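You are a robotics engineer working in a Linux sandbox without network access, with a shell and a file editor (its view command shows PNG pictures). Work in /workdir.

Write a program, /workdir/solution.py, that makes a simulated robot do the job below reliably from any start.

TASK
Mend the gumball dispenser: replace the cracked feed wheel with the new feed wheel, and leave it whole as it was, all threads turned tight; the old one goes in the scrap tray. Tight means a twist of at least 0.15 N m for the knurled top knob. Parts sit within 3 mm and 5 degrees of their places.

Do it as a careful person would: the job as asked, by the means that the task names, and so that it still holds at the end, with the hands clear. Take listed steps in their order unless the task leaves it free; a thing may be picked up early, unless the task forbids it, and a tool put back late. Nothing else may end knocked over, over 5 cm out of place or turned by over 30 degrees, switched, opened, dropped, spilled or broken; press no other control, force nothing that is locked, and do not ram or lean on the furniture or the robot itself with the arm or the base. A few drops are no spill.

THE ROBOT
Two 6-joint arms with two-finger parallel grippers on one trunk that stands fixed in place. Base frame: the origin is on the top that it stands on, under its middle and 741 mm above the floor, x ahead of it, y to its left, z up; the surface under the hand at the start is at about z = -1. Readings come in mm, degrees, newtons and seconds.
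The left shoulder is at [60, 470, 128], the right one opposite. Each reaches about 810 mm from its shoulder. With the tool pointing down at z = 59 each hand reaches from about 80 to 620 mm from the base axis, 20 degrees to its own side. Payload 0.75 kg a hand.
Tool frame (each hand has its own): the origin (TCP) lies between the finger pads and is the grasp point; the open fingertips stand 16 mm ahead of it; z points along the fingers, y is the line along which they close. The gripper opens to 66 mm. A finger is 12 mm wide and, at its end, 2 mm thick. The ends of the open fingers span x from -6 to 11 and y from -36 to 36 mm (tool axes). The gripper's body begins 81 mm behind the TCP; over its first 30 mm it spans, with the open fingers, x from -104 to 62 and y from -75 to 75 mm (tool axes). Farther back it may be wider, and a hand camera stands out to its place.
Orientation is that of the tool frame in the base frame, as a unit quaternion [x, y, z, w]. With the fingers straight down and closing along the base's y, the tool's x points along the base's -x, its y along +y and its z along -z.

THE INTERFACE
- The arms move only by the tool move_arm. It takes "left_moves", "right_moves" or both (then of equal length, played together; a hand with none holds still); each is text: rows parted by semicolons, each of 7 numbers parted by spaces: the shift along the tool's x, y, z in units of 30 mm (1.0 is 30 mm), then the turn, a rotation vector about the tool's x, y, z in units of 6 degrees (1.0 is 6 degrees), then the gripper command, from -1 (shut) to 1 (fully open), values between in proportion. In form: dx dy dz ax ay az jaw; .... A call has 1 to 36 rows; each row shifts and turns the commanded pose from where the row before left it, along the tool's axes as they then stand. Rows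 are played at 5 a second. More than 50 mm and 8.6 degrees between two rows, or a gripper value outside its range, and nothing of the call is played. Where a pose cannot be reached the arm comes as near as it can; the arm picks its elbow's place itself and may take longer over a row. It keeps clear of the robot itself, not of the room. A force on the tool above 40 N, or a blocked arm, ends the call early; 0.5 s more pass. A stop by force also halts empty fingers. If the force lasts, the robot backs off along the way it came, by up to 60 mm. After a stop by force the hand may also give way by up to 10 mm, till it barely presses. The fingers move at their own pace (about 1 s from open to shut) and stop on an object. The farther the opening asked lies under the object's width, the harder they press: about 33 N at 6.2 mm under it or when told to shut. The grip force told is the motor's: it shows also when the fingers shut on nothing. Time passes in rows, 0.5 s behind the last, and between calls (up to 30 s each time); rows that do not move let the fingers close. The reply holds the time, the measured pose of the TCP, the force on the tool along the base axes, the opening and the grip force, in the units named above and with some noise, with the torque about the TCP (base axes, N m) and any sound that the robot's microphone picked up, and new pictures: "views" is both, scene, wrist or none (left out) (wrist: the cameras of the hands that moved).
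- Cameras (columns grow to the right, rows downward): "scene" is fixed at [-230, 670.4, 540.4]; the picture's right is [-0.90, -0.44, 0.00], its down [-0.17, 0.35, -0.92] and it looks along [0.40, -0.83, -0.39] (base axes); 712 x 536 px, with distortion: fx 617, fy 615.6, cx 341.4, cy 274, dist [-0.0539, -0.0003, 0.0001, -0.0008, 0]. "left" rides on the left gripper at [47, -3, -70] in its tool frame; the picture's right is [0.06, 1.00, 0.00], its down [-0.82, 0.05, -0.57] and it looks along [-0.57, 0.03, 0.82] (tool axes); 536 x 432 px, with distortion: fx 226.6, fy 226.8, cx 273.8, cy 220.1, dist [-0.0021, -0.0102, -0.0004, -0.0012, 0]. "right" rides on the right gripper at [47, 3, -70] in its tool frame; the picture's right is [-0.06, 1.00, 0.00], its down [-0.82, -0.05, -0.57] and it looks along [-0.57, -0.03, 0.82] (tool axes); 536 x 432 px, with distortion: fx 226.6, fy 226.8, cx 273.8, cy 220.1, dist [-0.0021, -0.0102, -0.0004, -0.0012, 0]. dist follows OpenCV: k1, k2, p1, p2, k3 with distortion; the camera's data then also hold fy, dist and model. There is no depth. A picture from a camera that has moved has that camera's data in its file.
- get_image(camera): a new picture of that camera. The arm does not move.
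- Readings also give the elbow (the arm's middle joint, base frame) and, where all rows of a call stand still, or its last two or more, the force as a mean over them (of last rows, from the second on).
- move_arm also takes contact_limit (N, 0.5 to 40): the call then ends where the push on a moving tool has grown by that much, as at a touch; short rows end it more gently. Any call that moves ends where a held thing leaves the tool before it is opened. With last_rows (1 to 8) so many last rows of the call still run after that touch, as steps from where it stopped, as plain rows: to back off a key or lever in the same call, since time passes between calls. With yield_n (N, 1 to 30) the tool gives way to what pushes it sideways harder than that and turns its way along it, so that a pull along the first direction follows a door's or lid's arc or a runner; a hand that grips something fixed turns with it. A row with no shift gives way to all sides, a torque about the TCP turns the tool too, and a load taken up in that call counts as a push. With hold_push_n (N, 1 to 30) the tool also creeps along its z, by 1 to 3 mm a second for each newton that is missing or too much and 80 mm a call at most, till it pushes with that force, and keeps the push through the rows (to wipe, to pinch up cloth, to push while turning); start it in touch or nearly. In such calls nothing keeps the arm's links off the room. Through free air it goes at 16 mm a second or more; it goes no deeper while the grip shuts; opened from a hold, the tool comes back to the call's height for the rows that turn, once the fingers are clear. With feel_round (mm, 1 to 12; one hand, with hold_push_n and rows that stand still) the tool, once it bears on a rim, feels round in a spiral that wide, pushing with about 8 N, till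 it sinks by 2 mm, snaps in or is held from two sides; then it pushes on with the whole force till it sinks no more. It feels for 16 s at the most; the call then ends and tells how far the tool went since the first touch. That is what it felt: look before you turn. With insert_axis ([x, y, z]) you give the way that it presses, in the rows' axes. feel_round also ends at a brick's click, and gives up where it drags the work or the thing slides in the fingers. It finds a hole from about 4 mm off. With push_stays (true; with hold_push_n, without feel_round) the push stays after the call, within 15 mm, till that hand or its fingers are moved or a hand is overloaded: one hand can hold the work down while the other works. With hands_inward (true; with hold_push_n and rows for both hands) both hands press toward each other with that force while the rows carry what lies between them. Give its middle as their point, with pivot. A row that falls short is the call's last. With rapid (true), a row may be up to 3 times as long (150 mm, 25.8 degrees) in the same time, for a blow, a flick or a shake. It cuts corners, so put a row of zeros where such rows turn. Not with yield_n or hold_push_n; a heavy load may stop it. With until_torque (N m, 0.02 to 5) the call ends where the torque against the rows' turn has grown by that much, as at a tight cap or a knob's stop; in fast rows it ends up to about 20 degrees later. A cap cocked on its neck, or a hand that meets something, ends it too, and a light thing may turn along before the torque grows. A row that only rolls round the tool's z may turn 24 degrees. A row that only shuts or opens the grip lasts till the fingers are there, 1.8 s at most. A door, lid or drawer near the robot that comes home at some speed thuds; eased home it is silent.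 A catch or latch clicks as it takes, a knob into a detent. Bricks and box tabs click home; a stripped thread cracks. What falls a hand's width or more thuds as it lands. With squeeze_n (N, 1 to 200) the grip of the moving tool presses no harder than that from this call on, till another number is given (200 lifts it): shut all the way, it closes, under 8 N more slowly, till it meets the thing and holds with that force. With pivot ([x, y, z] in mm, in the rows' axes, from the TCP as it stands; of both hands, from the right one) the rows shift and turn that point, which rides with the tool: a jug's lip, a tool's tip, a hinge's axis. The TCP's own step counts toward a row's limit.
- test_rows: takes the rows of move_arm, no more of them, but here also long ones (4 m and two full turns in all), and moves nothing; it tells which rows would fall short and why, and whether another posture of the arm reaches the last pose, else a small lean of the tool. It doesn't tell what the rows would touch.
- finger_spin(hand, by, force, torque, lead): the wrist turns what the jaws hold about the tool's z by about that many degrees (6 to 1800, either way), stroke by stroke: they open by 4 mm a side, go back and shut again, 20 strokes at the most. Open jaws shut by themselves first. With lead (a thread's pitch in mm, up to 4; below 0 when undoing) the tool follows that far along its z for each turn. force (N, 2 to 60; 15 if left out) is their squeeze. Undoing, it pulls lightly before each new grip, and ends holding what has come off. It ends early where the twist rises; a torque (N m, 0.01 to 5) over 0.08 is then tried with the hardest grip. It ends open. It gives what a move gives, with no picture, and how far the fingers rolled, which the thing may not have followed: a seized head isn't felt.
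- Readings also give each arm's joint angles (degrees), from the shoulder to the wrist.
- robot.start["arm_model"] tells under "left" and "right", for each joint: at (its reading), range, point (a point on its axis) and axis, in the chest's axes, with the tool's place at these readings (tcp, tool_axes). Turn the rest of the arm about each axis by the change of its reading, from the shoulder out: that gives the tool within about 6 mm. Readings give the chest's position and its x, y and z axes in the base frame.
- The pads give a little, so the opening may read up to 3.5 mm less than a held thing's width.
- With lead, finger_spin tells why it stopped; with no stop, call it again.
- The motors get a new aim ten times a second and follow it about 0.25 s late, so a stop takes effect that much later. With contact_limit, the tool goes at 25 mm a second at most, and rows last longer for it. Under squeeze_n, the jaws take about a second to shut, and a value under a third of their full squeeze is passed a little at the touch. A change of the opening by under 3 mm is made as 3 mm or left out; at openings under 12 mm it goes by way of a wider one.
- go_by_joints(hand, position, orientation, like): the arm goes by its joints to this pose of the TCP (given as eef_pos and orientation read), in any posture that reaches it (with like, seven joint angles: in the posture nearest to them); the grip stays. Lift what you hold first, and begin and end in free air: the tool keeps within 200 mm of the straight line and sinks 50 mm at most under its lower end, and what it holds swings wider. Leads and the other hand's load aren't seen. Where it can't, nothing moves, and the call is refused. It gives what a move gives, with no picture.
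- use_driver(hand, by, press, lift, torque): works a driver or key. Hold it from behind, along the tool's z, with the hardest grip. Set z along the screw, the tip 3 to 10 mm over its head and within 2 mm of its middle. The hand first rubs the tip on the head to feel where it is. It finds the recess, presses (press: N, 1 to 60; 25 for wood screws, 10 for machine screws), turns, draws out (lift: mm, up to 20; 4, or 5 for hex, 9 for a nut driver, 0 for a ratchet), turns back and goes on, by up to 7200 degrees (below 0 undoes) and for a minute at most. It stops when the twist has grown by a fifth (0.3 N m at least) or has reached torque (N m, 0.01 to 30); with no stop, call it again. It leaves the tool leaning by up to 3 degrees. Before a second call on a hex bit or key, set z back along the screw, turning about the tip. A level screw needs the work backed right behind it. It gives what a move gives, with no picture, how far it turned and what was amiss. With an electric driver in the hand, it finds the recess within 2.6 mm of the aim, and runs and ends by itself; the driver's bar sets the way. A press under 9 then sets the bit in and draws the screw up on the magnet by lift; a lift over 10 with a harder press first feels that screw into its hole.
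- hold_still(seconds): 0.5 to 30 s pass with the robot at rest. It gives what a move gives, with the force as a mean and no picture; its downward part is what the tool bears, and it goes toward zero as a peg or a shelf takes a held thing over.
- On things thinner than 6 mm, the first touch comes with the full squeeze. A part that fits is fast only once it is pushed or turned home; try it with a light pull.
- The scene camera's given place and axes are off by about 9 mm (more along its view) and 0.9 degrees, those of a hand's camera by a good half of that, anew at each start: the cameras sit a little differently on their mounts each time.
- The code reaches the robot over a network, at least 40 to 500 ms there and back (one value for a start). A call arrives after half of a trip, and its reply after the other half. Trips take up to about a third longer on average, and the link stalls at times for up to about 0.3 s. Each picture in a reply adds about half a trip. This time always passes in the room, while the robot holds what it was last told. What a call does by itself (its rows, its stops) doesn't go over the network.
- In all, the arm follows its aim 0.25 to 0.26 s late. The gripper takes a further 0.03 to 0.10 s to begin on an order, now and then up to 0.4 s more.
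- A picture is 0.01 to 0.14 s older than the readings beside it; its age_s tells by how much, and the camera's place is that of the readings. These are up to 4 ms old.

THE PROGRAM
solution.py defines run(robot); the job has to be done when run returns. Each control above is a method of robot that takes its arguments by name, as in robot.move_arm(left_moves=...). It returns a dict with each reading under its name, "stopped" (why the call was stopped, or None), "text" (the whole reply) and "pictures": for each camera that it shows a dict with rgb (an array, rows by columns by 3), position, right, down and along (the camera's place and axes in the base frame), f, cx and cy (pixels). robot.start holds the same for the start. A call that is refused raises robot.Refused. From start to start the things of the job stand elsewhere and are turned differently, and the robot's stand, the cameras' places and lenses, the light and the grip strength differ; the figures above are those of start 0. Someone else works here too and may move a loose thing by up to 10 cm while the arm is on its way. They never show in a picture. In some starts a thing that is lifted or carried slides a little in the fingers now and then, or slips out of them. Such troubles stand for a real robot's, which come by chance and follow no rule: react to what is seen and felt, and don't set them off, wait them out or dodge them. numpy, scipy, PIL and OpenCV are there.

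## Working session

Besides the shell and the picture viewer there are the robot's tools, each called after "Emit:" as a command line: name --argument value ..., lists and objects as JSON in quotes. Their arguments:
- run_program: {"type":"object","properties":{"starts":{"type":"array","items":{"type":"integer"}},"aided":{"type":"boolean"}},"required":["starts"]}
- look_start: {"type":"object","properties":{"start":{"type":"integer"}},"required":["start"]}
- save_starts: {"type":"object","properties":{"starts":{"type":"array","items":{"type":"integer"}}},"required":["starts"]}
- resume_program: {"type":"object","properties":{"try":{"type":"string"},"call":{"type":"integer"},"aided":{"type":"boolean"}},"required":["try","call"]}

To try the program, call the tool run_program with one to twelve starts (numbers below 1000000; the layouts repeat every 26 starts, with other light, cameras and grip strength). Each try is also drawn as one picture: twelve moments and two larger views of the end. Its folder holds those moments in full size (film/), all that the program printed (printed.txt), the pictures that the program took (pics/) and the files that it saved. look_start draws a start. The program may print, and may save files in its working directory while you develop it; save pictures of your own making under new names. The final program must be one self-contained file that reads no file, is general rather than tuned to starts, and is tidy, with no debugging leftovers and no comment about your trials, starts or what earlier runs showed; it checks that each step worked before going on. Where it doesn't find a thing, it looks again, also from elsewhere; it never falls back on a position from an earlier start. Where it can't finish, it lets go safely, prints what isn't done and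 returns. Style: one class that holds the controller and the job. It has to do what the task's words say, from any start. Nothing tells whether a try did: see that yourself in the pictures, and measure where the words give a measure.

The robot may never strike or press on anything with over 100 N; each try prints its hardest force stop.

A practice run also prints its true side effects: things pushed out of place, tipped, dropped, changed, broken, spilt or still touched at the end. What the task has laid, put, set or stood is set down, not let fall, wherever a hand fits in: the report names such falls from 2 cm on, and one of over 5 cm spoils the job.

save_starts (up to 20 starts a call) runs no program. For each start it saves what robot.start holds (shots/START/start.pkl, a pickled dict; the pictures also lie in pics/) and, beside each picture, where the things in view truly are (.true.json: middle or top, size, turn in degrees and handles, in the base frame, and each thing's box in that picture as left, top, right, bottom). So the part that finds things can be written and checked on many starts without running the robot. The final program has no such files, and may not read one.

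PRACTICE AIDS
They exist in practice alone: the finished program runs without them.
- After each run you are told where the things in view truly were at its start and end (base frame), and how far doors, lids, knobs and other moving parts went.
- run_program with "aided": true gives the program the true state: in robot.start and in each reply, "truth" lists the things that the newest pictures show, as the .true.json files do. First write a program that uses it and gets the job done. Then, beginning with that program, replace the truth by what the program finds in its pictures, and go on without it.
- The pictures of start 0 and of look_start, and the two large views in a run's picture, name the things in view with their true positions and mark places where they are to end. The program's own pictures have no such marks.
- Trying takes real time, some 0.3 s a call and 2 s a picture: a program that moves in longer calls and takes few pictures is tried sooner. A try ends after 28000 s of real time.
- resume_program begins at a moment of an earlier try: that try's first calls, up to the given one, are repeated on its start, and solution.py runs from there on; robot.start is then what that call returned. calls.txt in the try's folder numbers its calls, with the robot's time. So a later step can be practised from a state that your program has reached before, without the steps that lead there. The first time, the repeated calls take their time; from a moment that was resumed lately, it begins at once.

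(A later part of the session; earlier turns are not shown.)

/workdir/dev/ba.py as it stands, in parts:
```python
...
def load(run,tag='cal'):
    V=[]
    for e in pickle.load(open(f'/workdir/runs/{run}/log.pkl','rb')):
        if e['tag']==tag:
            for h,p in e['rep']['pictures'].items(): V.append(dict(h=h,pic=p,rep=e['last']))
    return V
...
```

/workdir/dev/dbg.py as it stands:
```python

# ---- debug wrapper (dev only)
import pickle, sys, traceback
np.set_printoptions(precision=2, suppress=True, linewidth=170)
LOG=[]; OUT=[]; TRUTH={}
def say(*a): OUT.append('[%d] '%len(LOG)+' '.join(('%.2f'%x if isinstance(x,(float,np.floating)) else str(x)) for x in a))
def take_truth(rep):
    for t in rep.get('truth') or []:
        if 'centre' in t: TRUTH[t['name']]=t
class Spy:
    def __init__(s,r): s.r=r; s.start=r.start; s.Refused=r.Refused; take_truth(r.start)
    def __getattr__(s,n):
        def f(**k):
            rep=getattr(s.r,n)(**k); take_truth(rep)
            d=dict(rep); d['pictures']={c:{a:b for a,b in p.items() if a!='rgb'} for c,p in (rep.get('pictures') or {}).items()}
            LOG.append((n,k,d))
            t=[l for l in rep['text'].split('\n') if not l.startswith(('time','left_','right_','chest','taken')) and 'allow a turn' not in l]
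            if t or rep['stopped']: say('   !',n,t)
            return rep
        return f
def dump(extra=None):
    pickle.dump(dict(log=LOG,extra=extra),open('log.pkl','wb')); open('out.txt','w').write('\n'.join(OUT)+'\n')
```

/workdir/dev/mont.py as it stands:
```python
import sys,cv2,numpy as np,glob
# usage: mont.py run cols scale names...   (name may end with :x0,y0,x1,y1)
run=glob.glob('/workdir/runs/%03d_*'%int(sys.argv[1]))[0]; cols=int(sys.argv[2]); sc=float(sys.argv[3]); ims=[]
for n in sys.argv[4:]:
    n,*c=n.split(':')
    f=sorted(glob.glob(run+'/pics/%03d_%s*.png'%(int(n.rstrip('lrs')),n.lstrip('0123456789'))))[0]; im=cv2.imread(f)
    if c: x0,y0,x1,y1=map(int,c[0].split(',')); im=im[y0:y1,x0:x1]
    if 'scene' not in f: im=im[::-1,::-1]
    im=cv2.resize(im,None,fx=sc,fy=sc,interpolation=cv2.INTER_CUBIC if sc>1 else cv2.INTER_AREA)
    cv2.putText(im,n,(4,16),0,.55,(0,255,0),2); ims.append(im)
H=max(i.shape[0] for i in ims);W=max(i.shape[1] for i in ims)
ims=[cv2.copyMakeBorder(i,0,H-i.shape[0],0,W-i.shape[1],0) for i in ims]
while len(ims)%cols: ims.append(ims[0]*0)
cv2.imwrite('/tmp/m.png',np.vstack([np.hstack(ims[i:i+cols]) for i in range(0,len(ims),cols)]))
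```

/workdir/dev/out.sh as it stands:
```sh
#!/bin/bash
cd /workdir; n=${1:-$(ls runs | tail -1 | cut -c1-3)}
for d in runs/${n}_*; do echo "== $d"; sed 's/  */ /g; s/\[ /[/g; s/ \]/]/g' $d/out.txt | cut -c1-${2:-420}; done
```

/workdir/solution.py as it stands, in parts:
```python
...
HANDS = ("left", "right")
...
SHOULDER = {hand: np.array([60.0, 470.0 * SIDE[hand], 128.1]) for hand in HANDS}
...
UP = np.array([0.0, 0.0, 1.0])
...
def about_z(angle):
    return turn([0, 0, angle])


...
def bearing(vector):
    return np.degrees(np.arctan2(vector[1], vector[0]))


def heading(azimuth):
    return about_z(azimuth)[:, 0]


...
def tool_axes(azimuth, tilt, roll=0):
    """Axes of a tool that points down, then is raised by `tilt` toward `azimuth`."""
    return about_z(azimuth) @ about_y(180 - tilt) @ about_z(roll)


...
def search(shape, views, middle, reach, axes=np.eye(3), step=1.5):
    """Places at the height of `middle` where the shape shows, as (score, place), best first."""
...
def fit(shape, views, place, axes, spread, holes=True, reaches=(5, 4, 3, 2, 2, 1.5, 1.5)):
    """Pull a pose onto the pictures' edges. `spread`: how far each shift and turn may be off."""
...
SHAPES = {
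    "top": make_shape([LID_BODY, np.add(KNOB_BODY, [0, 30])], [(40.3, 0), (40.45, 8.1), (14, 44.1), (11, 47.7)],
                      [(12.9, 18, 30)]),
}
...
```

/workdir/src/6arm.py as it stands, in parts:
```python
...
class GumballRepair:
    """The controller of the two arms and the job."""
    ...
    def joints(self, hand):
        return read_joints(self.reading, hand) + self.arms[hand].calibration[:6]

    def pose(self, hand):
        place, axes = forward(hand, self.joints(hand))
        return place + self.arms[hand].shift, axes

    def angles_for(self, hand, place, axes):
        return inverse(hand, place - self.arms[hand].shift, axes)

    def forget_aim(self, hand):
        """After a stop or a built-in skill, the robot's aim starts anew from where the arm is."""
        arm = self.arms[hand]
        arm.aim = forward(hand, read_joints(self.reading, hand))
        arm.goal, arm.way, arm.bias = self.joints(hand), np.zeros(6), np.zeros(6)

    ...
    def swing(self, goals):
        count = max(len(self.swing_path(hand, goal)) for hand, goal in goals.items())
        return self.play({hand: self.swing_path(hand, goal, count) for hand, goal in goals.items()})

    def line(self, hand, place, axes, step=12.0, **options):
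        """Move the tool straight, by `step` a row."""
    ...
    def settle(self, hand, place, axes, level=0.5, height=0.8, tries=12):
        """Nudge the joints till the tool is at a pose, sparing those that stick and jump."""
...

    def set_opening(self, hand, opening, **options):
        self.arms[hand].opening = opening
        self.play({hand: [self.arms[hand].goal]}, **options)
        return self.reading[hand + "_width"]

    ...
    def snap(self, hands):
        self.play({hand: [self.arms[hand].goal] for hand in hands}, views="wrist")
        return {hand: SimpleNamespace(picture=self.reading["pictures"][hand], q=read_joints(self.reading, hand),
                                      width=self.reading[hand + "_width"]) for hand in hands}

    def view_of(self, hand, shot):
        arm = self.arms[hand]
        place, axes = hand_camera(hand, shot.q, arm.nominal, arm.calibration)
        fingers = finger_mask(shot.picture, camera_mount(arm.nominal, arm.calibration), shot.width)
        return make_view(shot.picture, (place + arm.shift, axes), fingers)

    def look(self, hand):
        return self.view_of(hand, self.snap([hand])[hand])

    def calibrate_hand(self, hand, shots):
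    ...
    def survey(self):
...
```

View /tmp/m.png

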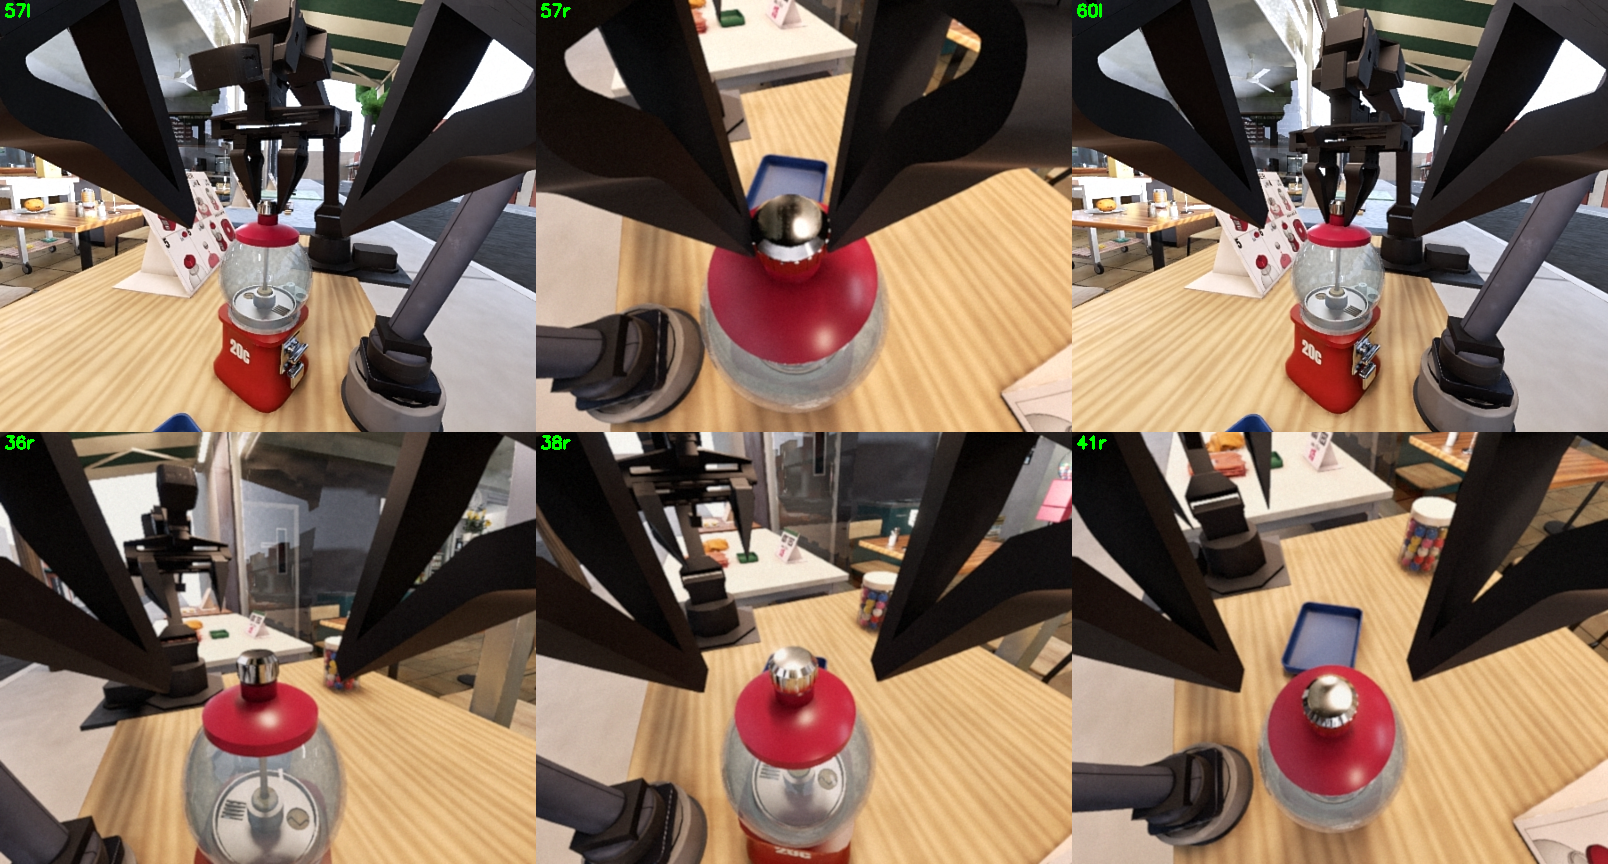

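```bash
cd /workdir && python3 dev/mont.py 3 4 0.7 5r 8r 10r 13r 15r 20r 23r 25r 28r 30r 32r 34r
```

```text
(no output)
```

View /tmp/m.png

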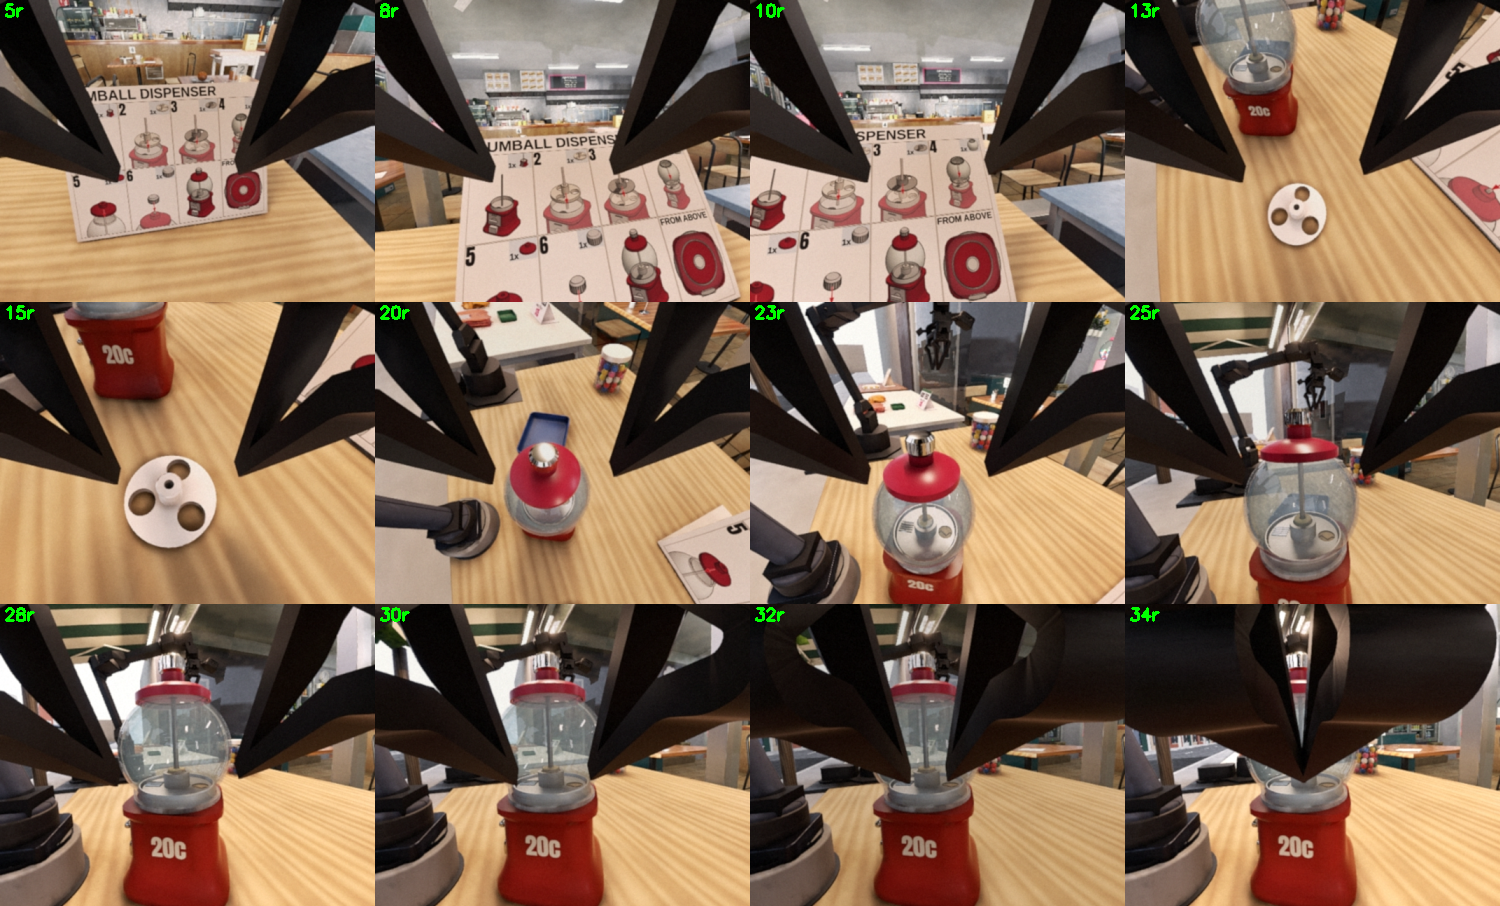

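```bash
cd /workdir && python3 - <<'E'
s=open('src/6arm.py').read()
s=s.replace('''    def set_opening(self''','''    def roll(self, hand, angle, step=20.0, **options):
        """Turn the last joint alone to an angle."""
        arm = self.arms[hand]
        while abs(angle - arm.goal[5]) > 0.01:
            count = int(np.ceil(abs(angle - arm.goal[5]) / step))
            each, count = (angle - arm.goal[5]) / count, min(count, 36)
            rows = [f"0 0 0 0 0 {each / 6:.5f} {arm.opening / 33 - 1:.5f}"] * count
            self.reading = self.robot.move_arm(**{hand + "_moves": ";".join(rows)}, **options)
            if self.reading["stopped"]:
                self.forget_aim(hand)
                return False
            arm.aim = arm.aim[0], arm.aim[1] @ about_z(each * count)
            arm.goal = arm.goal + [0, 0, 0, 0, 0, each * count]
        return True

    def set_opening(self''')
open('src/6arm.py','w').write(s)
E
cat > dev/e6.py <<'E'
def st(j,h,tag,p=None):
    r=j.reading; say(tag,'t',r['time'],j.pose(h)[0]-(0 if p is None else p),'roll',j.joints(h)[5],'F',r[h+'_wrist_force'],'T',r[h+'_torque'],'w',r[h+'_width'],r[h+'_grasp_force'])
def tr(*n): say('   truth',*[(k.split()[-1],TRUTH[k]['centre'],TRUTH[k]['yaw'],TRUTH[k]['tilt']) for k in TRUTH if k.split()[-1] in n])
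def run(robot):
    j=GumballRepair(Spy(robot)); X={}
    try:
        shots=j.survey(); D={}
        for h in HANDS:
            j.calibrate_hand(h,shots[h])
            W=[j.view_of(h,s) for s in shots[h]]; T=np.array(TRUTH['globe lid']['centre'])-15*UP
            s,p=max((search(SHAPES['top'],W,T+dz*UP,17)[0] for dz in (-6,-3,0,3,6)),key=lambda a:a[0]); p,_=fit(SHAPES['top'],W,p,np.eye(3),[9,9,9,0,0,0]); j.arms[h].shift=T-p
        h='left'; a=bearing(T-SHOULDER[h]); j.swing({h:j.angles_for(h,T-150*heading(a)+20*UP,tool_axes(a,55))})
        h='right'; a=bearing(T-SHOULDER[h]); W=[]
        for back,z,t in ((70,70,40),(40,85,20),(0,90,0)):
            j.swing({h:j.angles_for(h,T-back*heading(a)+z*UP,tool_axes(a,t))}); W.append(j.look(h))
        D=fit(SHAPES['top'],W,T,np.eye(3),[9,9,9,0,0,0])[0]; say(D); X['D']=D
        G=D+(30+17.6)*UP; R=tool_axes(a,0,0)
        j.set_opening(h,45); j.line(h,G,R,5); j.settle(h,G,R); st(j,h,'at',G)
        for k in range(6):
            j.set_opening(h,42); j.roll(h,150); st(j,h,'back',G)
            j.set_opening(h,0); st(j,h,'grip',G)
            for ang in ((145,140,130,100,0,-150) if k==0 else (0,-150)):
                j.roll(h,ang,10); st(j,h,'roll',G)
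            j.set_opening(h,42); j.roll(h,0); j.snap(HANDS); tr('knob','base','lid','globe')
    except Exception: say(traceback.format_exc())
    finally: dump((j.arms,X))
E
cat src/[1-8]*.py dev/dbg.py dev/e6.py > solution.py
```

```text
(no output)
```

Emit:
run_program --starts '[0]' --aided true

```text
start 0: the program ran to its end; ended at 172 s after 87 calls; force stops 0; side effects: none; picture: runs/008_start0/film.png
truly, at the start (base frame, mm): red machine base middle [160.0, -12.0, 113.0], turned -114.0 degrees; new feed wheel middle [148.0, -211.0, 14.0], turned 23.0 degrees; brush plate middle [162.0, -13.0, 104.0], turned -114.0 degrees; gumball globe middle [162.0, -13.0, 141.0], turned -114.0 degrees; globe lid middle [162.0, -13.0, 204.0], turned -114.0 degrees; knurled top knob middle [162.0, -13.0, 227.0], turned -114.0 degrees; cracked feed wheel middle [162.0, -13.0, 102.0], turned -114.0 degrees; scrap tray top [202.0, 183.0, 3.0], turned -27.0 degrees; scrap tray middle [202.0, 183.0, 13.0], turned -117.0 degrees; gumball refill jar middle [481.0, 355.0, 64.0], turned -85.0 degrees; leaflet middle [464.0, -333.0, 131.0], turned -85.0 degrees
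truly, at the end (base frame, mm): red machine base middle [159.0, -13.0, 113.0], turned -112.0 degrees; new feed wheel middle [148.0, -211.0, 14.0], turned 23.0 degrees; brush plate middle [161.0, -14.0, 104.0], turned -112.0 degrees; gumball globe middle [161.0, -14.0, 141.0], turned -112.0 degrees; globe lid middle [161.0, -14.0, 204.0], turned -112.0 degrees; knurled top knob middle [161.0, -14.0, 232.0], turned -120.0 degrees; cracked feed wheel middle [161.0, -14.0, 102.0], turned -112.0 degrees; scrap tray top [202.0, 183.0, 3.0], turned -27.0 degrees; scrap tray middle [202.0, 183.0, 13.0], turned -117.0 degrees; gumball refill jar middle [481.0, 355.0, 64.0], turned -85.0 degrees
```

```bash
cd /workdir && dev/out.sh
```

```text
== runs/008_start0
[31] [162.12 -12.64 188.86]
[35] at t 77.50 [0.34 0.26 0.09] roll 0.54 F [-0.3, 1.5, -2.2] T [0.16, 0.01, -0.02] w 45.10 0.00
[37] back t 80.60 [-0.36 0. 1.59] roll 149.84 F [0.8, 4.5, -0.3] T [-0.04, 0.02, -0.02] w 42.20 0.10
[38] grip t 81.70 [-0.53 0.01 1.59] roll 150.14 F [-1.1, 1.1, -0.1] T [0.16, -0.15, -0.06] w 27.00 33.00
[39] roll t 82.60 [-0.43 -0.01 1.59] roll 145.94 F [-1.1, 0.5, 0.5] T [0.2, -0.3, -0.17] w 27.00 33.50
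[40] roll t 83.50 [-0.59 -0.21 1.62] roll 140.54 F [1.5, 10.2, 4.4] T [-0.15, -0.07, -0.11] w 27.00 33.20
[41] roll t 84.50 [-0.59 -0.21 1.62] roll 130.34 F [1.9, 11.5, 5.8] T [-0.21, -0.13, -0.06] w 27.00 32.40
[42] roll t 85.70 [-0.74 -0.4 1.71] roll 100.54 F [0.1, 3.9, 0.5] T [0.05, -0.09, -0.05] w 27.00 33.10
[43] roll t 88.30 [-0.23 -1.33 1.91] roll 0.44 F [1.6, 7.1, 4.4] T [-0.12, -0.06, 0.02] w 27.00 33.10
[44] roll t 91.80 [-0.69 -1.02 2.5] roll -149.26 F [-0.4, -0.1, -0.6] T [-0.31, -0.13, -0.05] w 27.40 32.60
[47] truth ('base', [159.0, -13.0, 113.0], -113.0, 0) ('globe', [161.0, -14.0, 141.0], -113.0, 0) ('lid', [161.0, -14.0, 204.0], -113.0, 0) ('knob', [161.0, -14.0, 228.0], -175.0, 0)
[49] back t 98.70 [-0.23 -0.17 1.79] roll 149.34 F [1.3, 5.4, -0.2] T [0.07, 0.04, 0.04] w 42.20 0.00
[50] grip t 99.70 [-1.67 0.13 1.96] roll 149.94 F [0.6, 5.9, 0.8] T [0.09, 0.09, 0.02] w 27.00 32.60
[51] roll t 103.30 [-1.48 -1.56 2.28] roll 0.54 F [0.8, 3.1, 3.9] T [-0.36, 0.01, -0.02] w 27.00 32.80
[52] roll t 106.80 [-0.97 -0.63 2.33] roll -149.46 F [0.5, 8.4, 3.9] T [-0.31, -0.17, -0.06] w 27.00 33.10
[55] truth ('base', [159.0, -13.0, 113.0], -113.0, 0) ('globe', [161.0, -14.0, 141.0], -113.0, 0) ('lid', [161.0, -14.0, 204.0], -113.0, 0) ('knob', [161.0, -14.0, 229.0], 122.0, 0)
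[57] back t 113.70 [0.65 -0.05 2.22] roll 149.44 F [1.0, 7.6, 1.9] T [0.08, -0.02, 0.04] w 41.80 0.10
[58] grip t 114.90 [-1.58 -0.29 1.61] roll 149.94 F [0.7, 9.3, 3.6] T [0.0, -0.02, 0.03] w 27.80 32.80
[59] roll t 118.50 [-1.37 -2.08 1.99] roll 0.44 F [-1.3, -1.9, -0.5] T [-0.16, -0.07, -0.05] w 27.80 32.70
[60] roll t 122.00 [-0.95 -1.32 2.38] roll -149.56 F [-0.2, 2.5, 0.1] T [-0.3, -0.01, -0.03] w 27.80 33.20
[63] truth ('base', [159.0, -13.0, 113.0], -112.0, 0) ('globe', [161.0, -14.0, 141.0], -112.0, 0) ('lid', [161.0, -14.0, 204.0], -112.0, 0) ('knob', [161.0, -14.0, 230.0], 61.0, 0)
[65] back t 128.90 [-0.34 -0.69 3.29] roll 149.44 F [0.6, 3.0, -0.5] T [0.06, 0.01, 0.0] w 41.80 0.10
[66] grip t 129.90 [-1.27 -0.18 3.45] roll 150.04 F [2.4, 10.9, 6.9] T [-0.14, -0.02, 0.06] w 27.40 32.80
[67] roll t 133.40 [-1.43 -2.23 3.6] roll 0.54 F [-0.6, 3.3, 4.1] T [-0.31, 0.12, -0.02] w 27.40 33.00
[68] roll t 137.00 [-0.8 -1.28 4.08] roll -149.36 F [-0.7, 0.1, 0.0] T [-0.23, -0.17, -0.02] w 27.40 32.70
[71] truth ('base', [159.0, -13.0, 113.0], -112.0, 0) ('globe', [161.0, -14.0, 141.0], -112.0, 0) ('lid', [161.0, -14.0, 204.0], -112.0, 0) ('knob', [161.0, -14.0, 231.0], 2.0, 0)
[73] back t 143.90 [-0.1 -0.44 4.22] roll 149.54 F [-0.2, 0.3, -2.1] T [0.17, 0.01, 0.03] w 42.20 0.00
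[74] grip t 144.90 [-1.27 -1.23 4.74] roll 150.04 F [0.5, 8.7, 3.8] T [-0.29, -0.12, 0.0] w 27.00 32.80
[75] roll t 148.50 [-1.09 -1.38 5.09] roll 0.64 F [-0.4, 1.1, 1.2] T [0.13, 0.03, -0.04] w 27.00 33.10
[76] roll t 152.00 [-1.11 -1.38 5.23] roll -149.46 F [0.7, 8.0, 6.7] T [-0.45, 0.07, -0.02] w 27.00 32.90
[79] truth ('base', [159.0, -13.0, 113.0], -112.0, 0) ('globe', [161.0, -14.0, 141.0], -112.0, 0) ('lid', [161.0, -14.0, 204.0], -112.0, 0) ('knob', [161.0, -14.0, 232.0], -59.0, 0)
[81] back t 159.10 [0.3 -0.81 5.88] roll 149.44 F [2.4, 10.0, 5.3] T [-0.23, 0.01, 0.05] w 41.80 0.10
[82] grip t 160.20 [-1.41 -0.65 5.56] roll 149.94 F [0.1, 3.0, -0.4] T [0.2, 0.01, 0.02] w 27.80 32.80
[83] roll t 163.90 [-1.31 -2.03 5.62] roll 0.34 F [-3.2, -6.4, -0.2] T [0.18, -0.09, -0.07] w 27.80 33.10
[84] roll t 167.50 [-0.75 -1.34 6.11] roll -149.36 F [-0.5, 4.3, -0.1] T [-0.35, -0.03, -0.02] w 27.80 33.20
[87] truth ('base', [159.0, -13.0, 113.0], -112.0, 0) ('globe', [161.0, -14.0, 141.0], -112.0, 0) ('lid', [161.0, -14.0, 204.0], -112.0, 0) ('knob', [161.0, -14.0, 232.0], -120.0, 0)
```

```bash
cd /workdir && cat > dev/build.py <<'E'
import sys,glob,pickle,base64,zlib
# usage: build.py experiment [run [key]]
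t=''.join(open(f).read() for f in sorted(glob.glob('/workdir/src/[1-8]*.py')))+open('/workdir/dev/dbg.py').read()
if len(sys.argv)>2:
    run=glob.glob('/workdir/runs/%s*'%sys.argv[2])[0]
    if len(sys.argv)>3: b=open(run+'/state_%s.pkl'%sys.argv[3],'rb').read()
    else: b=pickle.dumps(pickle.load(open(run+'/log.pkl','rb'))['extra'])
    t+='\nimport base64,zlib\nSTATE=pickle.loads(zlib.decompress(base64.b64decode(%r)))\n'%base64.b64encode(zlib.compress(b))
else: t+='\nSTATE=None\n'
open('/workdir/solution.py','w').write(t+open('/workdir/dev/%s.py'%sys.argv[1]).read())
E
cat >> dev/dbg.py <<'E'
def st(j,h,tag,p=None):
    r=j.reading; say(tag,'t',r['time'],j.pose(h)[0]-(0 if p is None else p),'roll',j.joints(h)[5],'F',r[h+'_wrist_force'],'T',r[h+'_torque'],'w',r[h+'_width'],r[h+'_grasp_force'])
def tr(*n): say('   truth',*[(k.split()[0 if 'wheel' in k else -1],TRUTH[k]['centre'],TRUTH[k]['yaw'],TRUTH[k]['tilt']) for k in TRUTH if k.split()[0 if 'wheel' in k else -1] in n])
E
cat > dev/e7.py <<'E'
def run(robot):
    j=GumballRepair(Spy(robot)); j.arms,X=STATE; h='right'; G=X['D']+47.6*UP; a=bearing(G-SHOULDER[h])
    try:
        for k in range(7):
            j.set_opening(h,42); j.roll(h,150)
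            j.set_opening(h,0); st(j,h,'grip',G)
            j.roll(h,-150,15); st(j,h,'roll',G)
            j.set_opening(h,42); j.roll(h,0); j.snap(HANDS); tr('knob','base')
        p=j.pose(h)[0]; G=np.r_[161.1,-13.6,p[2]]; R=tool_axes(a,0); j.settle(h,G,R); j.set_opening(h,0)
        for z in (2,4,6,10,25):
            j.line(h,G+z*UP,R,2,free=False); st(j,h,'up %d'%z,G)
            if z-(j.pose(h)[0]-G)[2]>4.5: break
        j.snap(HANDS); tr('knob','base')
    except Exception: say(traceback.format_exc())
    finally: dump((j.arms,X))
E
python3 dev/build.py e7 008
```

```text
(no output)
```

Emit:
resume_program --try "008_start0" --call 87 --aided true

```text
start 0: the program ran to its end; ended at 273 s after 61 calls; force stops 0; side effects: gum knob is still touched; picture: runs/009_start0/film.png
truly, at the start (base frame, mm): red machine base middle [160.0, -12.0, 113.0], turned -114.0 degrees; new feed wheel middle [148.0, -211.0, 14.0], turned 23.0 degrees; brush plate middle [162.0, -13.0, 104.0], turned -114.0 degrees; gumball globe middle [162.0, -13.0, 141.0], turned -114.0 degrees; globe lid middle [162.0, -13.0, 204.0], turned -114.0 degrees; knurled top knob middle [162.0, -13.0, 227.0], turned -114.0 degrees; cracked feed wheel middle [162.0, -13.0, 102.0], turned -114.0 degrees; scrap tray top [202.0, 183.0, 3.0], turned -27.0 degrees; scrap tray middle [202.0, 183.0, 13.0], turned -117.0 degrees; gumball refill jar middle [481.0, 355.0, 64.0], turned -85.0 degrees; leaflet middle [464.0, -333.0, 131.0], turned -85.0 degrees
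truly, at the end (base frame, mm): red machine base middle [159.0, -13.0, 113.0], turned -112.0 degrees; new feed wheel middle [148.0, -211.0, 14.0], turned 23.0 degrees; brush plate middle [161.0, -14.0, 104.0], turned -112.0 degrees; gumball globe middle [162.0, -14.0, 141.0], turned -112.0 degrees; globe lid middle [162.0, -13.0, 204.0], turned -112.0 degrees; knurled top knob middle [162.0, -13.0, 257.0], turned 166.0 degrees; cracked feed wheel middle [161.0, -14.0, 102.0], turned -112.0 degrees; scrap tray top [202.0, 183.0, 3.0], turned -27.0 degrees; scrap tray middle [202.0, 183.0, 13.0], turned -117.0 degrees; gumball refill jar middle [481.0, 355.0, 64.0], turned -85.0 degrees
```

```bash
cd /workdir && dev/out.sh; ls runs/009*/pics | grep png | tr '\n' ' '
```

```text
== runs/009_start0
[3] grip t 175.80 [-1.28 -0.56 6.82] roll 150.04 F [-0.5, 3.1, 0.4] T [0.21, -0.05, 0.0] w 27.80 32.80
[4] roll t 180.40 [-0.52 -1.35 7.21] roll -149.16 F [2.4, 9.9, 8.9] T [-0.33, 0.15, -0.08] w 27.40 33.10
[7] truth ('base', [159.0, -13.0, 113.0], -112.0, 0) ('knob', [161.0, -14.0, 233.0], -178.0, 0)
[10] grip t 188.50 [-0.98 -1.1 7.44] roll 150.14 F [-0.2, 0.4, 1.4] T [0.12, -0.02, -0.02] w 27.00 32.70
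[11] roll t 193.10 [-0.8 -1.89 7.86] roll -149.36 F [-2.4, -6.1, 1.0] T [0.14, -0.06, -0.04] w 27.00 32.50
[14] truth ('base', [159.0, -13.0, 113.0], -112.0, 0) ('knob', [162.0, -14.0, 233.0], 121.0, 0)
[17] grip t 201.40 [-0.75 -2.08 8.04] roll 150.04 F [0.4, 2.2, 0.8] T [-0.1, -0.03, -0.01] w 27.80 33.30
[18] roll t 206.00 [-0.41 -1.25 9.84] roll -149.26 F [-0.5, 1.5, 1.0] T [-0.14, 0.01, -0.02] w 27.80 33.00
[21] truth ('base', [159.0, -13.0, 113.0], -112.0, 0) ('knob', [161.0, -14.0, 233.0], 47.0, 0)
[24] grip t 214.20 [-1.01 -1.72 8.53] roll 150.04 F [0.6, 2.3, 1.6] T [-0.25, 0.0, -0.02] w 27.80 33.20
[25] roll t 218.70 [-1.02 -1.82 8.78] roll -149.56 F [1.3, 3.4, 2.1] T [-0.23, 0.11, 0.03] w 27.80 33.60
[28] truth ('base', [159.0, -13.0, 113.0], -112.0, 0) ('knob', [162.0, -14.0, 233.0], -14.0, 0)
[31] grip t 227.20 [-0.78 -1.53 8.76] roll 150.04 F [-1.3, -4.7, -0.5] T [0.29, 0.0, 0.02] w 27.80 33.20
[32] roll t 231.80 [-0.83 -1.92 8.95] roll -149.26 F [-0.7, -3.0, 0.4] T [0.06, -0.04, -0.05] w 27.80 33.00
[35] truth ('base', [159.0, -13.0, 113.0], -112.0, 0) ('knob', [162.0, -14.0, 233.0], -74.0, 0)
[38] grip t 239.70 [-0.49 -1.49 9.02] roll 149.94 F [1.0, 8.3, 5.2] T [-0.28, -0.01, 0.02] w 27.40 32.90
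[39] roll t 244.20 [-0.95 -1.64 9.2] roll -149.36 F [1.5, 5.8, 4.0] T [-0.18, 0.08, 0.02] w 27.40 32.00
[42] truth ('base', [159.0, -13.0, 113.0], -112.0, 0) ('knob', [162.0, -14.0, 233.0], -133.0, 0)
[45] grip t 252.50 [-0.62 -1.65 8.38] roll 150.14 F [-0.1, 3.7, 2.0] T [-0.27, 0.0, -0.01] w 27.80 32.80
[46] roll t 257.10 [-0.67 -1.73 8.94] roll -149.36 F [1.1, 7.9, 4.1] T [-0.25, -0.02, 0.0] w 27.80 32.90
[49] truth ('base', [159.0, -13.0, 113.0], -112.0, 0) ('knob', [162.0, -14.0, 233.0], 166.0, 0)
[56] up 2 t 266.80 [0.16 0.31 1.71] roll 0.34 F [-3.1, -14.1, -2.0] T [0.19, -0.07, -0.03] w 27.80 33.60
[57] up 4 t 267.80 [0.24 0.54 2.7] roll 0.34 F [-3.3, -12.8, -6.5] T [0.12, -0.11, 0.02] w 27.80 32.80
[58] up 6 t 268.70 [0.14 0.33 3.7] roll 0.34 F [-2.9, -12.0, -7.7] T [0.24, -0.16, -0.02] w 27.80 32.90
[59] up 10 t 269.90 [0.14 0.38 9.5] roll 0.34 F [-2.5, -13.5, -7.3] T [0.27, -0.14, -0.04] w 27.80 32.80
[60] up 25 t 272.10 [0.23 0.47 23.96] roll 0.34 F [-3.3, -13.7, -8.8] T [0.21, -0.09, -0.04] w 27.80 33.10
[61] truth ('base', [159.0, -13.0, 113.0], -112.0, 0) ('knob', [162.0, -13.0, 257.0], 166.0, 0)
111_left.png 111_right.png 119_left.png 119_right.png 127_left.png 127_right.png 135_left.png 135_right.png 143_left.png 143_right.png 151_left.png 151_right.png 159_left.png 159_right.png 167_left.png 167_right.png 180_left.png 180_right.png 
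```

```bash
cd /workdir && python3 dev/mont.py 9 2 4 167l:190,150,370,330 180l:190,150,370,330 167r:190,100,370,280 180r:190,100,370,280
```

```text
(no output)
```

View /tmp/m.png

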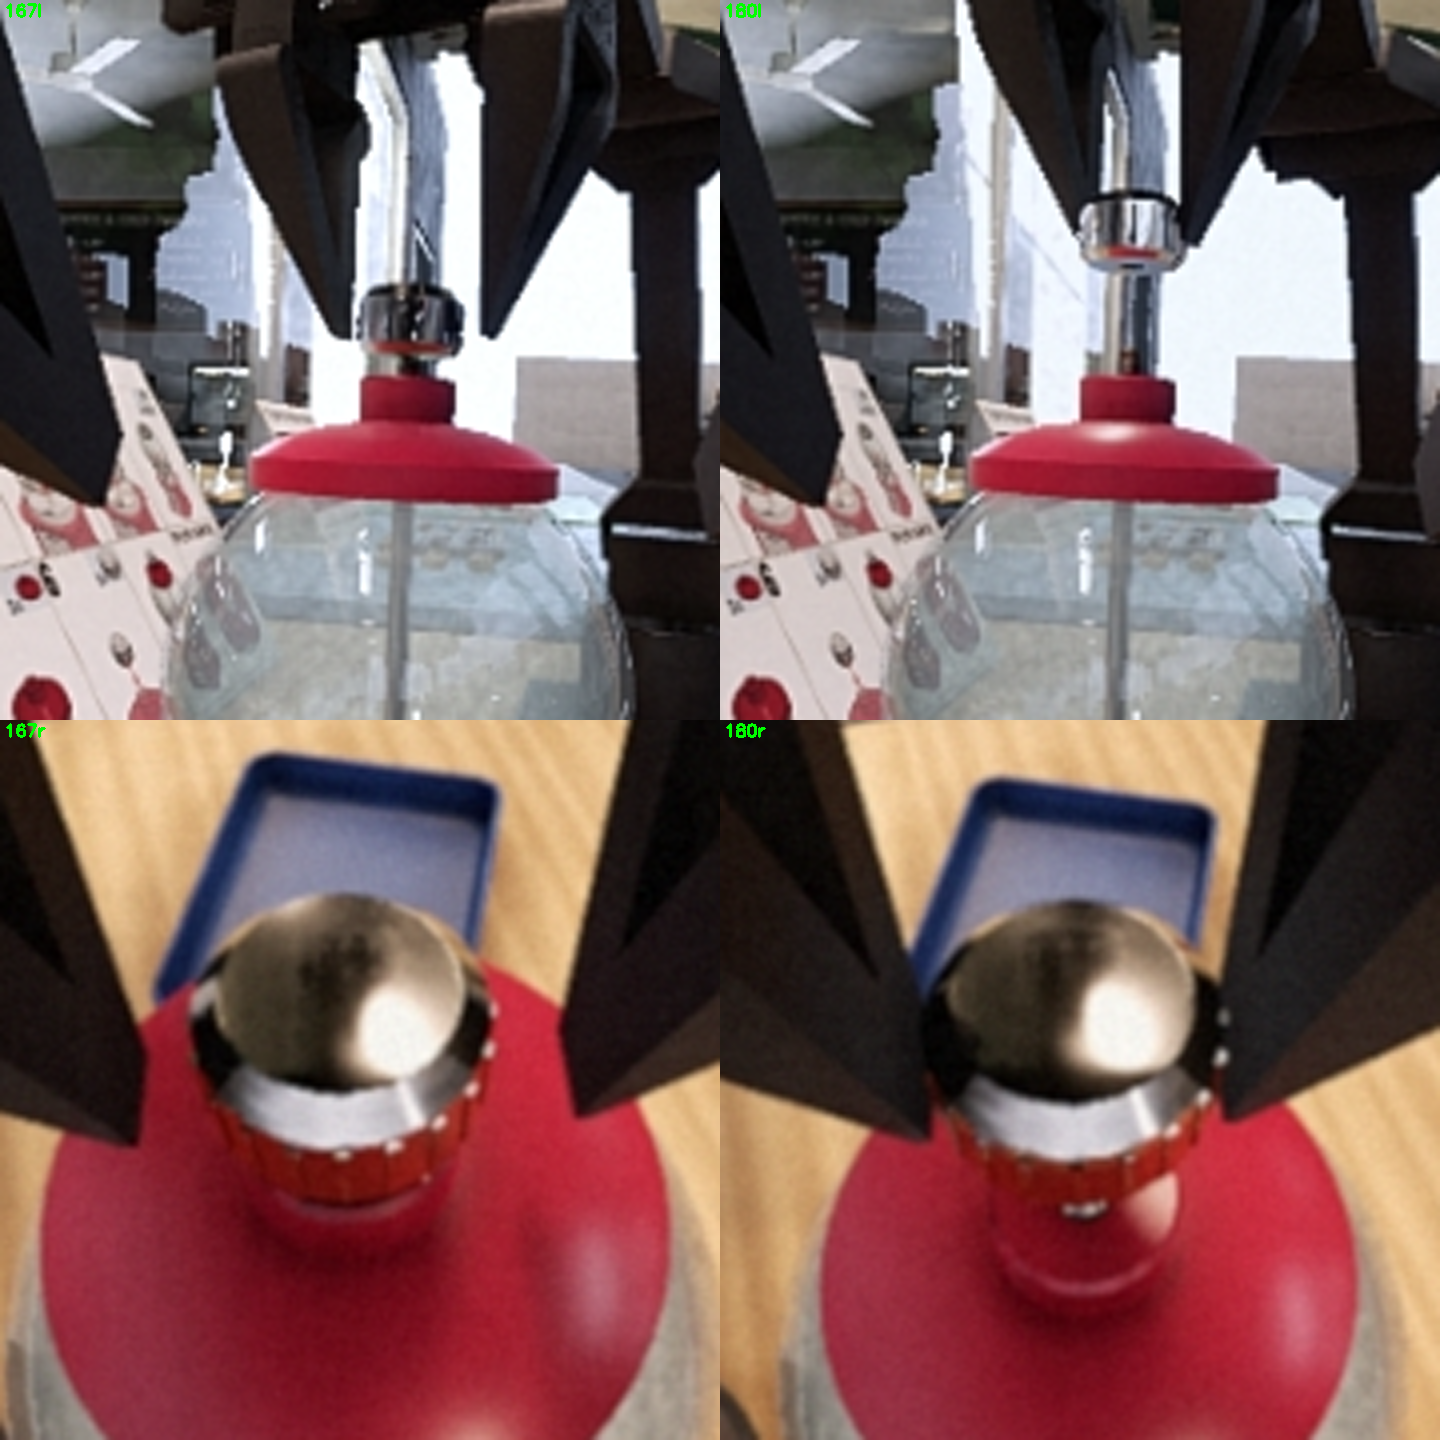

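```bash
cd /workdir && python3 -c "
import json
for t in json.load(open('shots/0/pics/000_scene.true.json'))['things']: print(t)
" | cut -c1-300
cat > dev/e8.py <<'E'
def goto(j,h,P,R,top=330):
    p,r=j.pose(h)
    if p[2]<top-20: j.line(h,np.r_[p[:2],top],r,18)
    j.swing({h:j.angles_for(h,np.r_[P[:2],max(top,P[2])],R)}); j.line(h,P,R,18)
def orbit(j,h,C,specs,X,key):
    a=bearing(C-SHOULDER[h]); X.setdefault(key,[])
    for back,z,t,da in specs:
        j.swing({h:j.angles_for(h,C-back*heading(a+da)+z*UP,tool_axes(a+da,t))}); X[key].append(j.snap([h])[h])
def run(robot):
    j=GumballRepair(Spy(robot)); j.arms,X=STATE; h='right'; D=X['D']+[-.7,-.7,0]; a=bearing(D-SHOULDER[h]); Z=D[2]-190; S={}
    try:
        p,R=j.pose(h); j.line(h,p+20*UP,R); S['knobhand']=[j.snap([h])[h]]
        K=np.array([250,-300,Z]); R=tool_axes(bearing(K-SHOULDER[h]),0)
        goto(j,h,K+50*UP,R,285); j.settle(h,K+40*UP,R,1,2); S['knobhand'].append(j.snap([h])[h])
        for z in (26,22,20,18,16,14,12):
            j.line(h,K+z*UP,R,3,free=False); st(j,h,'down %d'%z,K)
        j.set_opening(h,66); st(j,h,'open',K); j.line(h,K+60*UP,R); S['knob']=[j.snap([h])[h]]; tr('knob')
        orbit(j,h,K,[(20,40,40,30),(20,40,40,-30)],S,'knob')
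        G=D+35.5*UP; R=tool_axes(a,0); goto(j,h,G+40*UP,R,285); j.set_opening(h,45); j.line(h,G,R,5); j.settle(h,G,R); j.set_opening(h,0); st(j,h,'lid',G)
        for z in (5,15,30,50):
            j.line(h,G+z*UP,R,3,free=False); st(j,h,'up %d'%z,G)
        S['lidhand']=[j.snap(HANDS)[h]]; tr('lid','globe','base')
        L=np.array([30,-200,Z]); R=tool_axes(bearing(L-SHOULDER[h]),0)
        goto(j,h,L+70*UP,R,285); j.settle(h,L+60*UP,R,1,2); S['lidhand'].append(j.snap([h])[h])
        for z in (42,38,36,34,32,30):
            j.line(h,L+z*UP,R,3,free=False); st(j,h,'down %d'%z,L)
        j.set_opening(h,66); st(j,h,'open',L); j.line(h,L+80*UP,R); S['lid']=[j.snap([h])[h]]; tr('lid')
        orbit(j,h,L,[(20,60,40,30),(20,60,40,-30)],S,'lid')
        goto(j,h,D+90*UP,tool_axes(a,0),285)
        orbit(j,h,D,[(0,90,0,0),(30,50,25,0),(40,40,40,35),(40,40,40,-35),(70,20,55,0)],S,'globe'); j.snap(HANDS)
        X.update(K=K,L=L,D=D,Z=Z)
    except Exception: say(traceback.format_exc())
    finally: dump((j.arms,X)); pickle.dump(S,open('shots.pkl','wb'))
E
python3 dev/build.py e8 009; tail -2 runs/009_start0/calls.txt
```

```text
{'name': 'red machine base', 'centre': [160.0, -12.0, 113.0], 'size': [112.0, 117.0, 228.0], 'yaw': -114.0, 'tilt': 0, 'foot_top_z': [-1.0, 227.0], 'box': [253, 284, 342, 413]}
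{'name': 'new feed wheel', 'centre': [148.0, -211.0, 14.0], 'size': [78.0, 78.0, 30.0], 'yaw': 23.0, 'tilt': 0, 'foot_top_z': [-1.0, 29.0], 'box': [336, 315, 381, 343]}
{'name': 'brush plate', 'centre': [162.0, -13.0, 104.0], 'size': [78.0, 78.0, 18.0], 'yaw': -114.0, 'tilt': 0, 'foot_top_z': [95.0, 113.0], 'box': [268, 316, 322, 343]}
{'name': 'gumball globe', 'centre': [162.0, -13.0, 141.0], 'size': [123.0, 123.0, 108.0], 'yaw': -114.0, 'tilt': 0, 'foot_top_z': [87.0, 195.0], 'box': [252, 273, 338, 354]}
{'name': 'globe lid', 'centre': [162.0, -13.0, 204.0], 'size': [82.0, 82.0, 30.0], 'yaw': -114.0, 'tilt': 0, 'foot_top_z': [189.0, 219.0], 'box': [264, 252, 323, 284]}
{'name': 'knurled top knob', 'centre': [162.0, -13.0, 227.0], 'size': [29.0, 29.0, 18.0], 'yaw': -114.0, 'tilt': 0, 'foot_top_z': [218.0, 236.0], 'box': [282, 238, 304, 256]}
{'name': 'cracked feed wheel', 'centre': [162.0, -13.0, 102.0], 'size': [78.0, 78.0, 30.0], 'yaw': -114.0, 'tilt': 0, 'foot_top_z': [87.0, 117.0], 'box': [279, 316, 302, 327]}
{'name': 'scrap tray', 'top': [202.0, 183.0, 3.0], 'size': [104.0, 134.0], 'yaw': -27.0}
{'name': 'scrap tray', 'centre': [202.0, 183.0, 13.0], 'size': [150.0, 120.0, 28.0], 'yaw': -117.0, 'tilt': 0, 'foot_top_z': [-1.0, 27.0], 'box': [122, 400, 266, 506]}
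{'name': 'gumball refill jar', 'centre': [481.0, 355.0, 64.0], 'size': [96.0, 96.0, 130.0], 'yaw': -85.0, 'tilt': 0, 'foot_top_z': [-1.0, 129.0], 'box': [-36, 427, -25, 474]}
{'name': 'leaflet', 'centre': [464.0, -333.0, 131.0], 'size': [420.0, 193.0, 265.0], 'yaw': -85.0, 'tilt': 0, 'foot_top_z': [-1.0, 264.0], 'box': [148, 132, 323, 327]}
147 272.1 s move_arm
148 272.9 s move_arm
```

Emit:
resume_program --try "009_start0" --call 148 --aided true

```text
start 0: the program ran to its end; ended at 395 s after 70 calls; force stops 1, the hardest at 48 N; side effects: none; picture: runs/010_start0/film.png
truly, at the start (base frame, mm): red machine base middle [160.0, -12.0, 113.0], turned -114.0 degrees; new feed wheel middle [148.0, -211.0, 14.0], turned 23.0 degrees; brush plate middle [162.0, -13.0, 104.0], turned -114.0 degrees; gumball globe middle [162.0, -13.0, 141.0], turned -114.0 degrees; globe lid middle [162.0, -13.0, 204.0], turned -114.0 degrees; knurled top knob middle [162.0, -13.0, 227.0], turned -114.0 degrees; cracked feed wheel middle [162.0, -13.0, 102.0], turned -114.0 degrees; scrap tray top [202.0, 183.0, 3.0], turned -27.0 degrees; scrap tray middle [202.0, 183.0, 13.0], turned -117.0 degrees; gumball refill jar middle [481.0, 355.0, 64.0], turned -85.0 degrees; leaflet middle [464.0, -333.0, 131.0], turned -85.0 degrees
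truly, at the end (base frame, mm): red machine base middle [159.0, -13.0, 113.0], turned -112.0 degrees; new feed wheel middle [148.0, -211.0, 14.0], turned 23.0 degrees; brush plate middle [162.0, -14.0, 104.0], turned -112.0 degrees; gumball globe middle [162.0, -14.0, 141.0], turned -112.0 degrees; globe lid middle [30.0, -199.0, 14.0], turned -107.0 degrees; knurled top knob middle [251.0, -299.0, 8.0], turned 131.0 degrees; cracked feed wheel middle [162.0, -14.0, 102.0], turned -112.0 degrees; scrap tray top [202.0, 183.0, 3.0], turned -27.0 degrees; scrap tray middle [202.0, 183.0, 13.0], turned -117.0 degrees; leaflet middle [464.0, -333.0, 131.0], turned -85.0 degrees; gumball refill jar middle [481.0, 355.0, 64.0], turned -85.0 degrees
```

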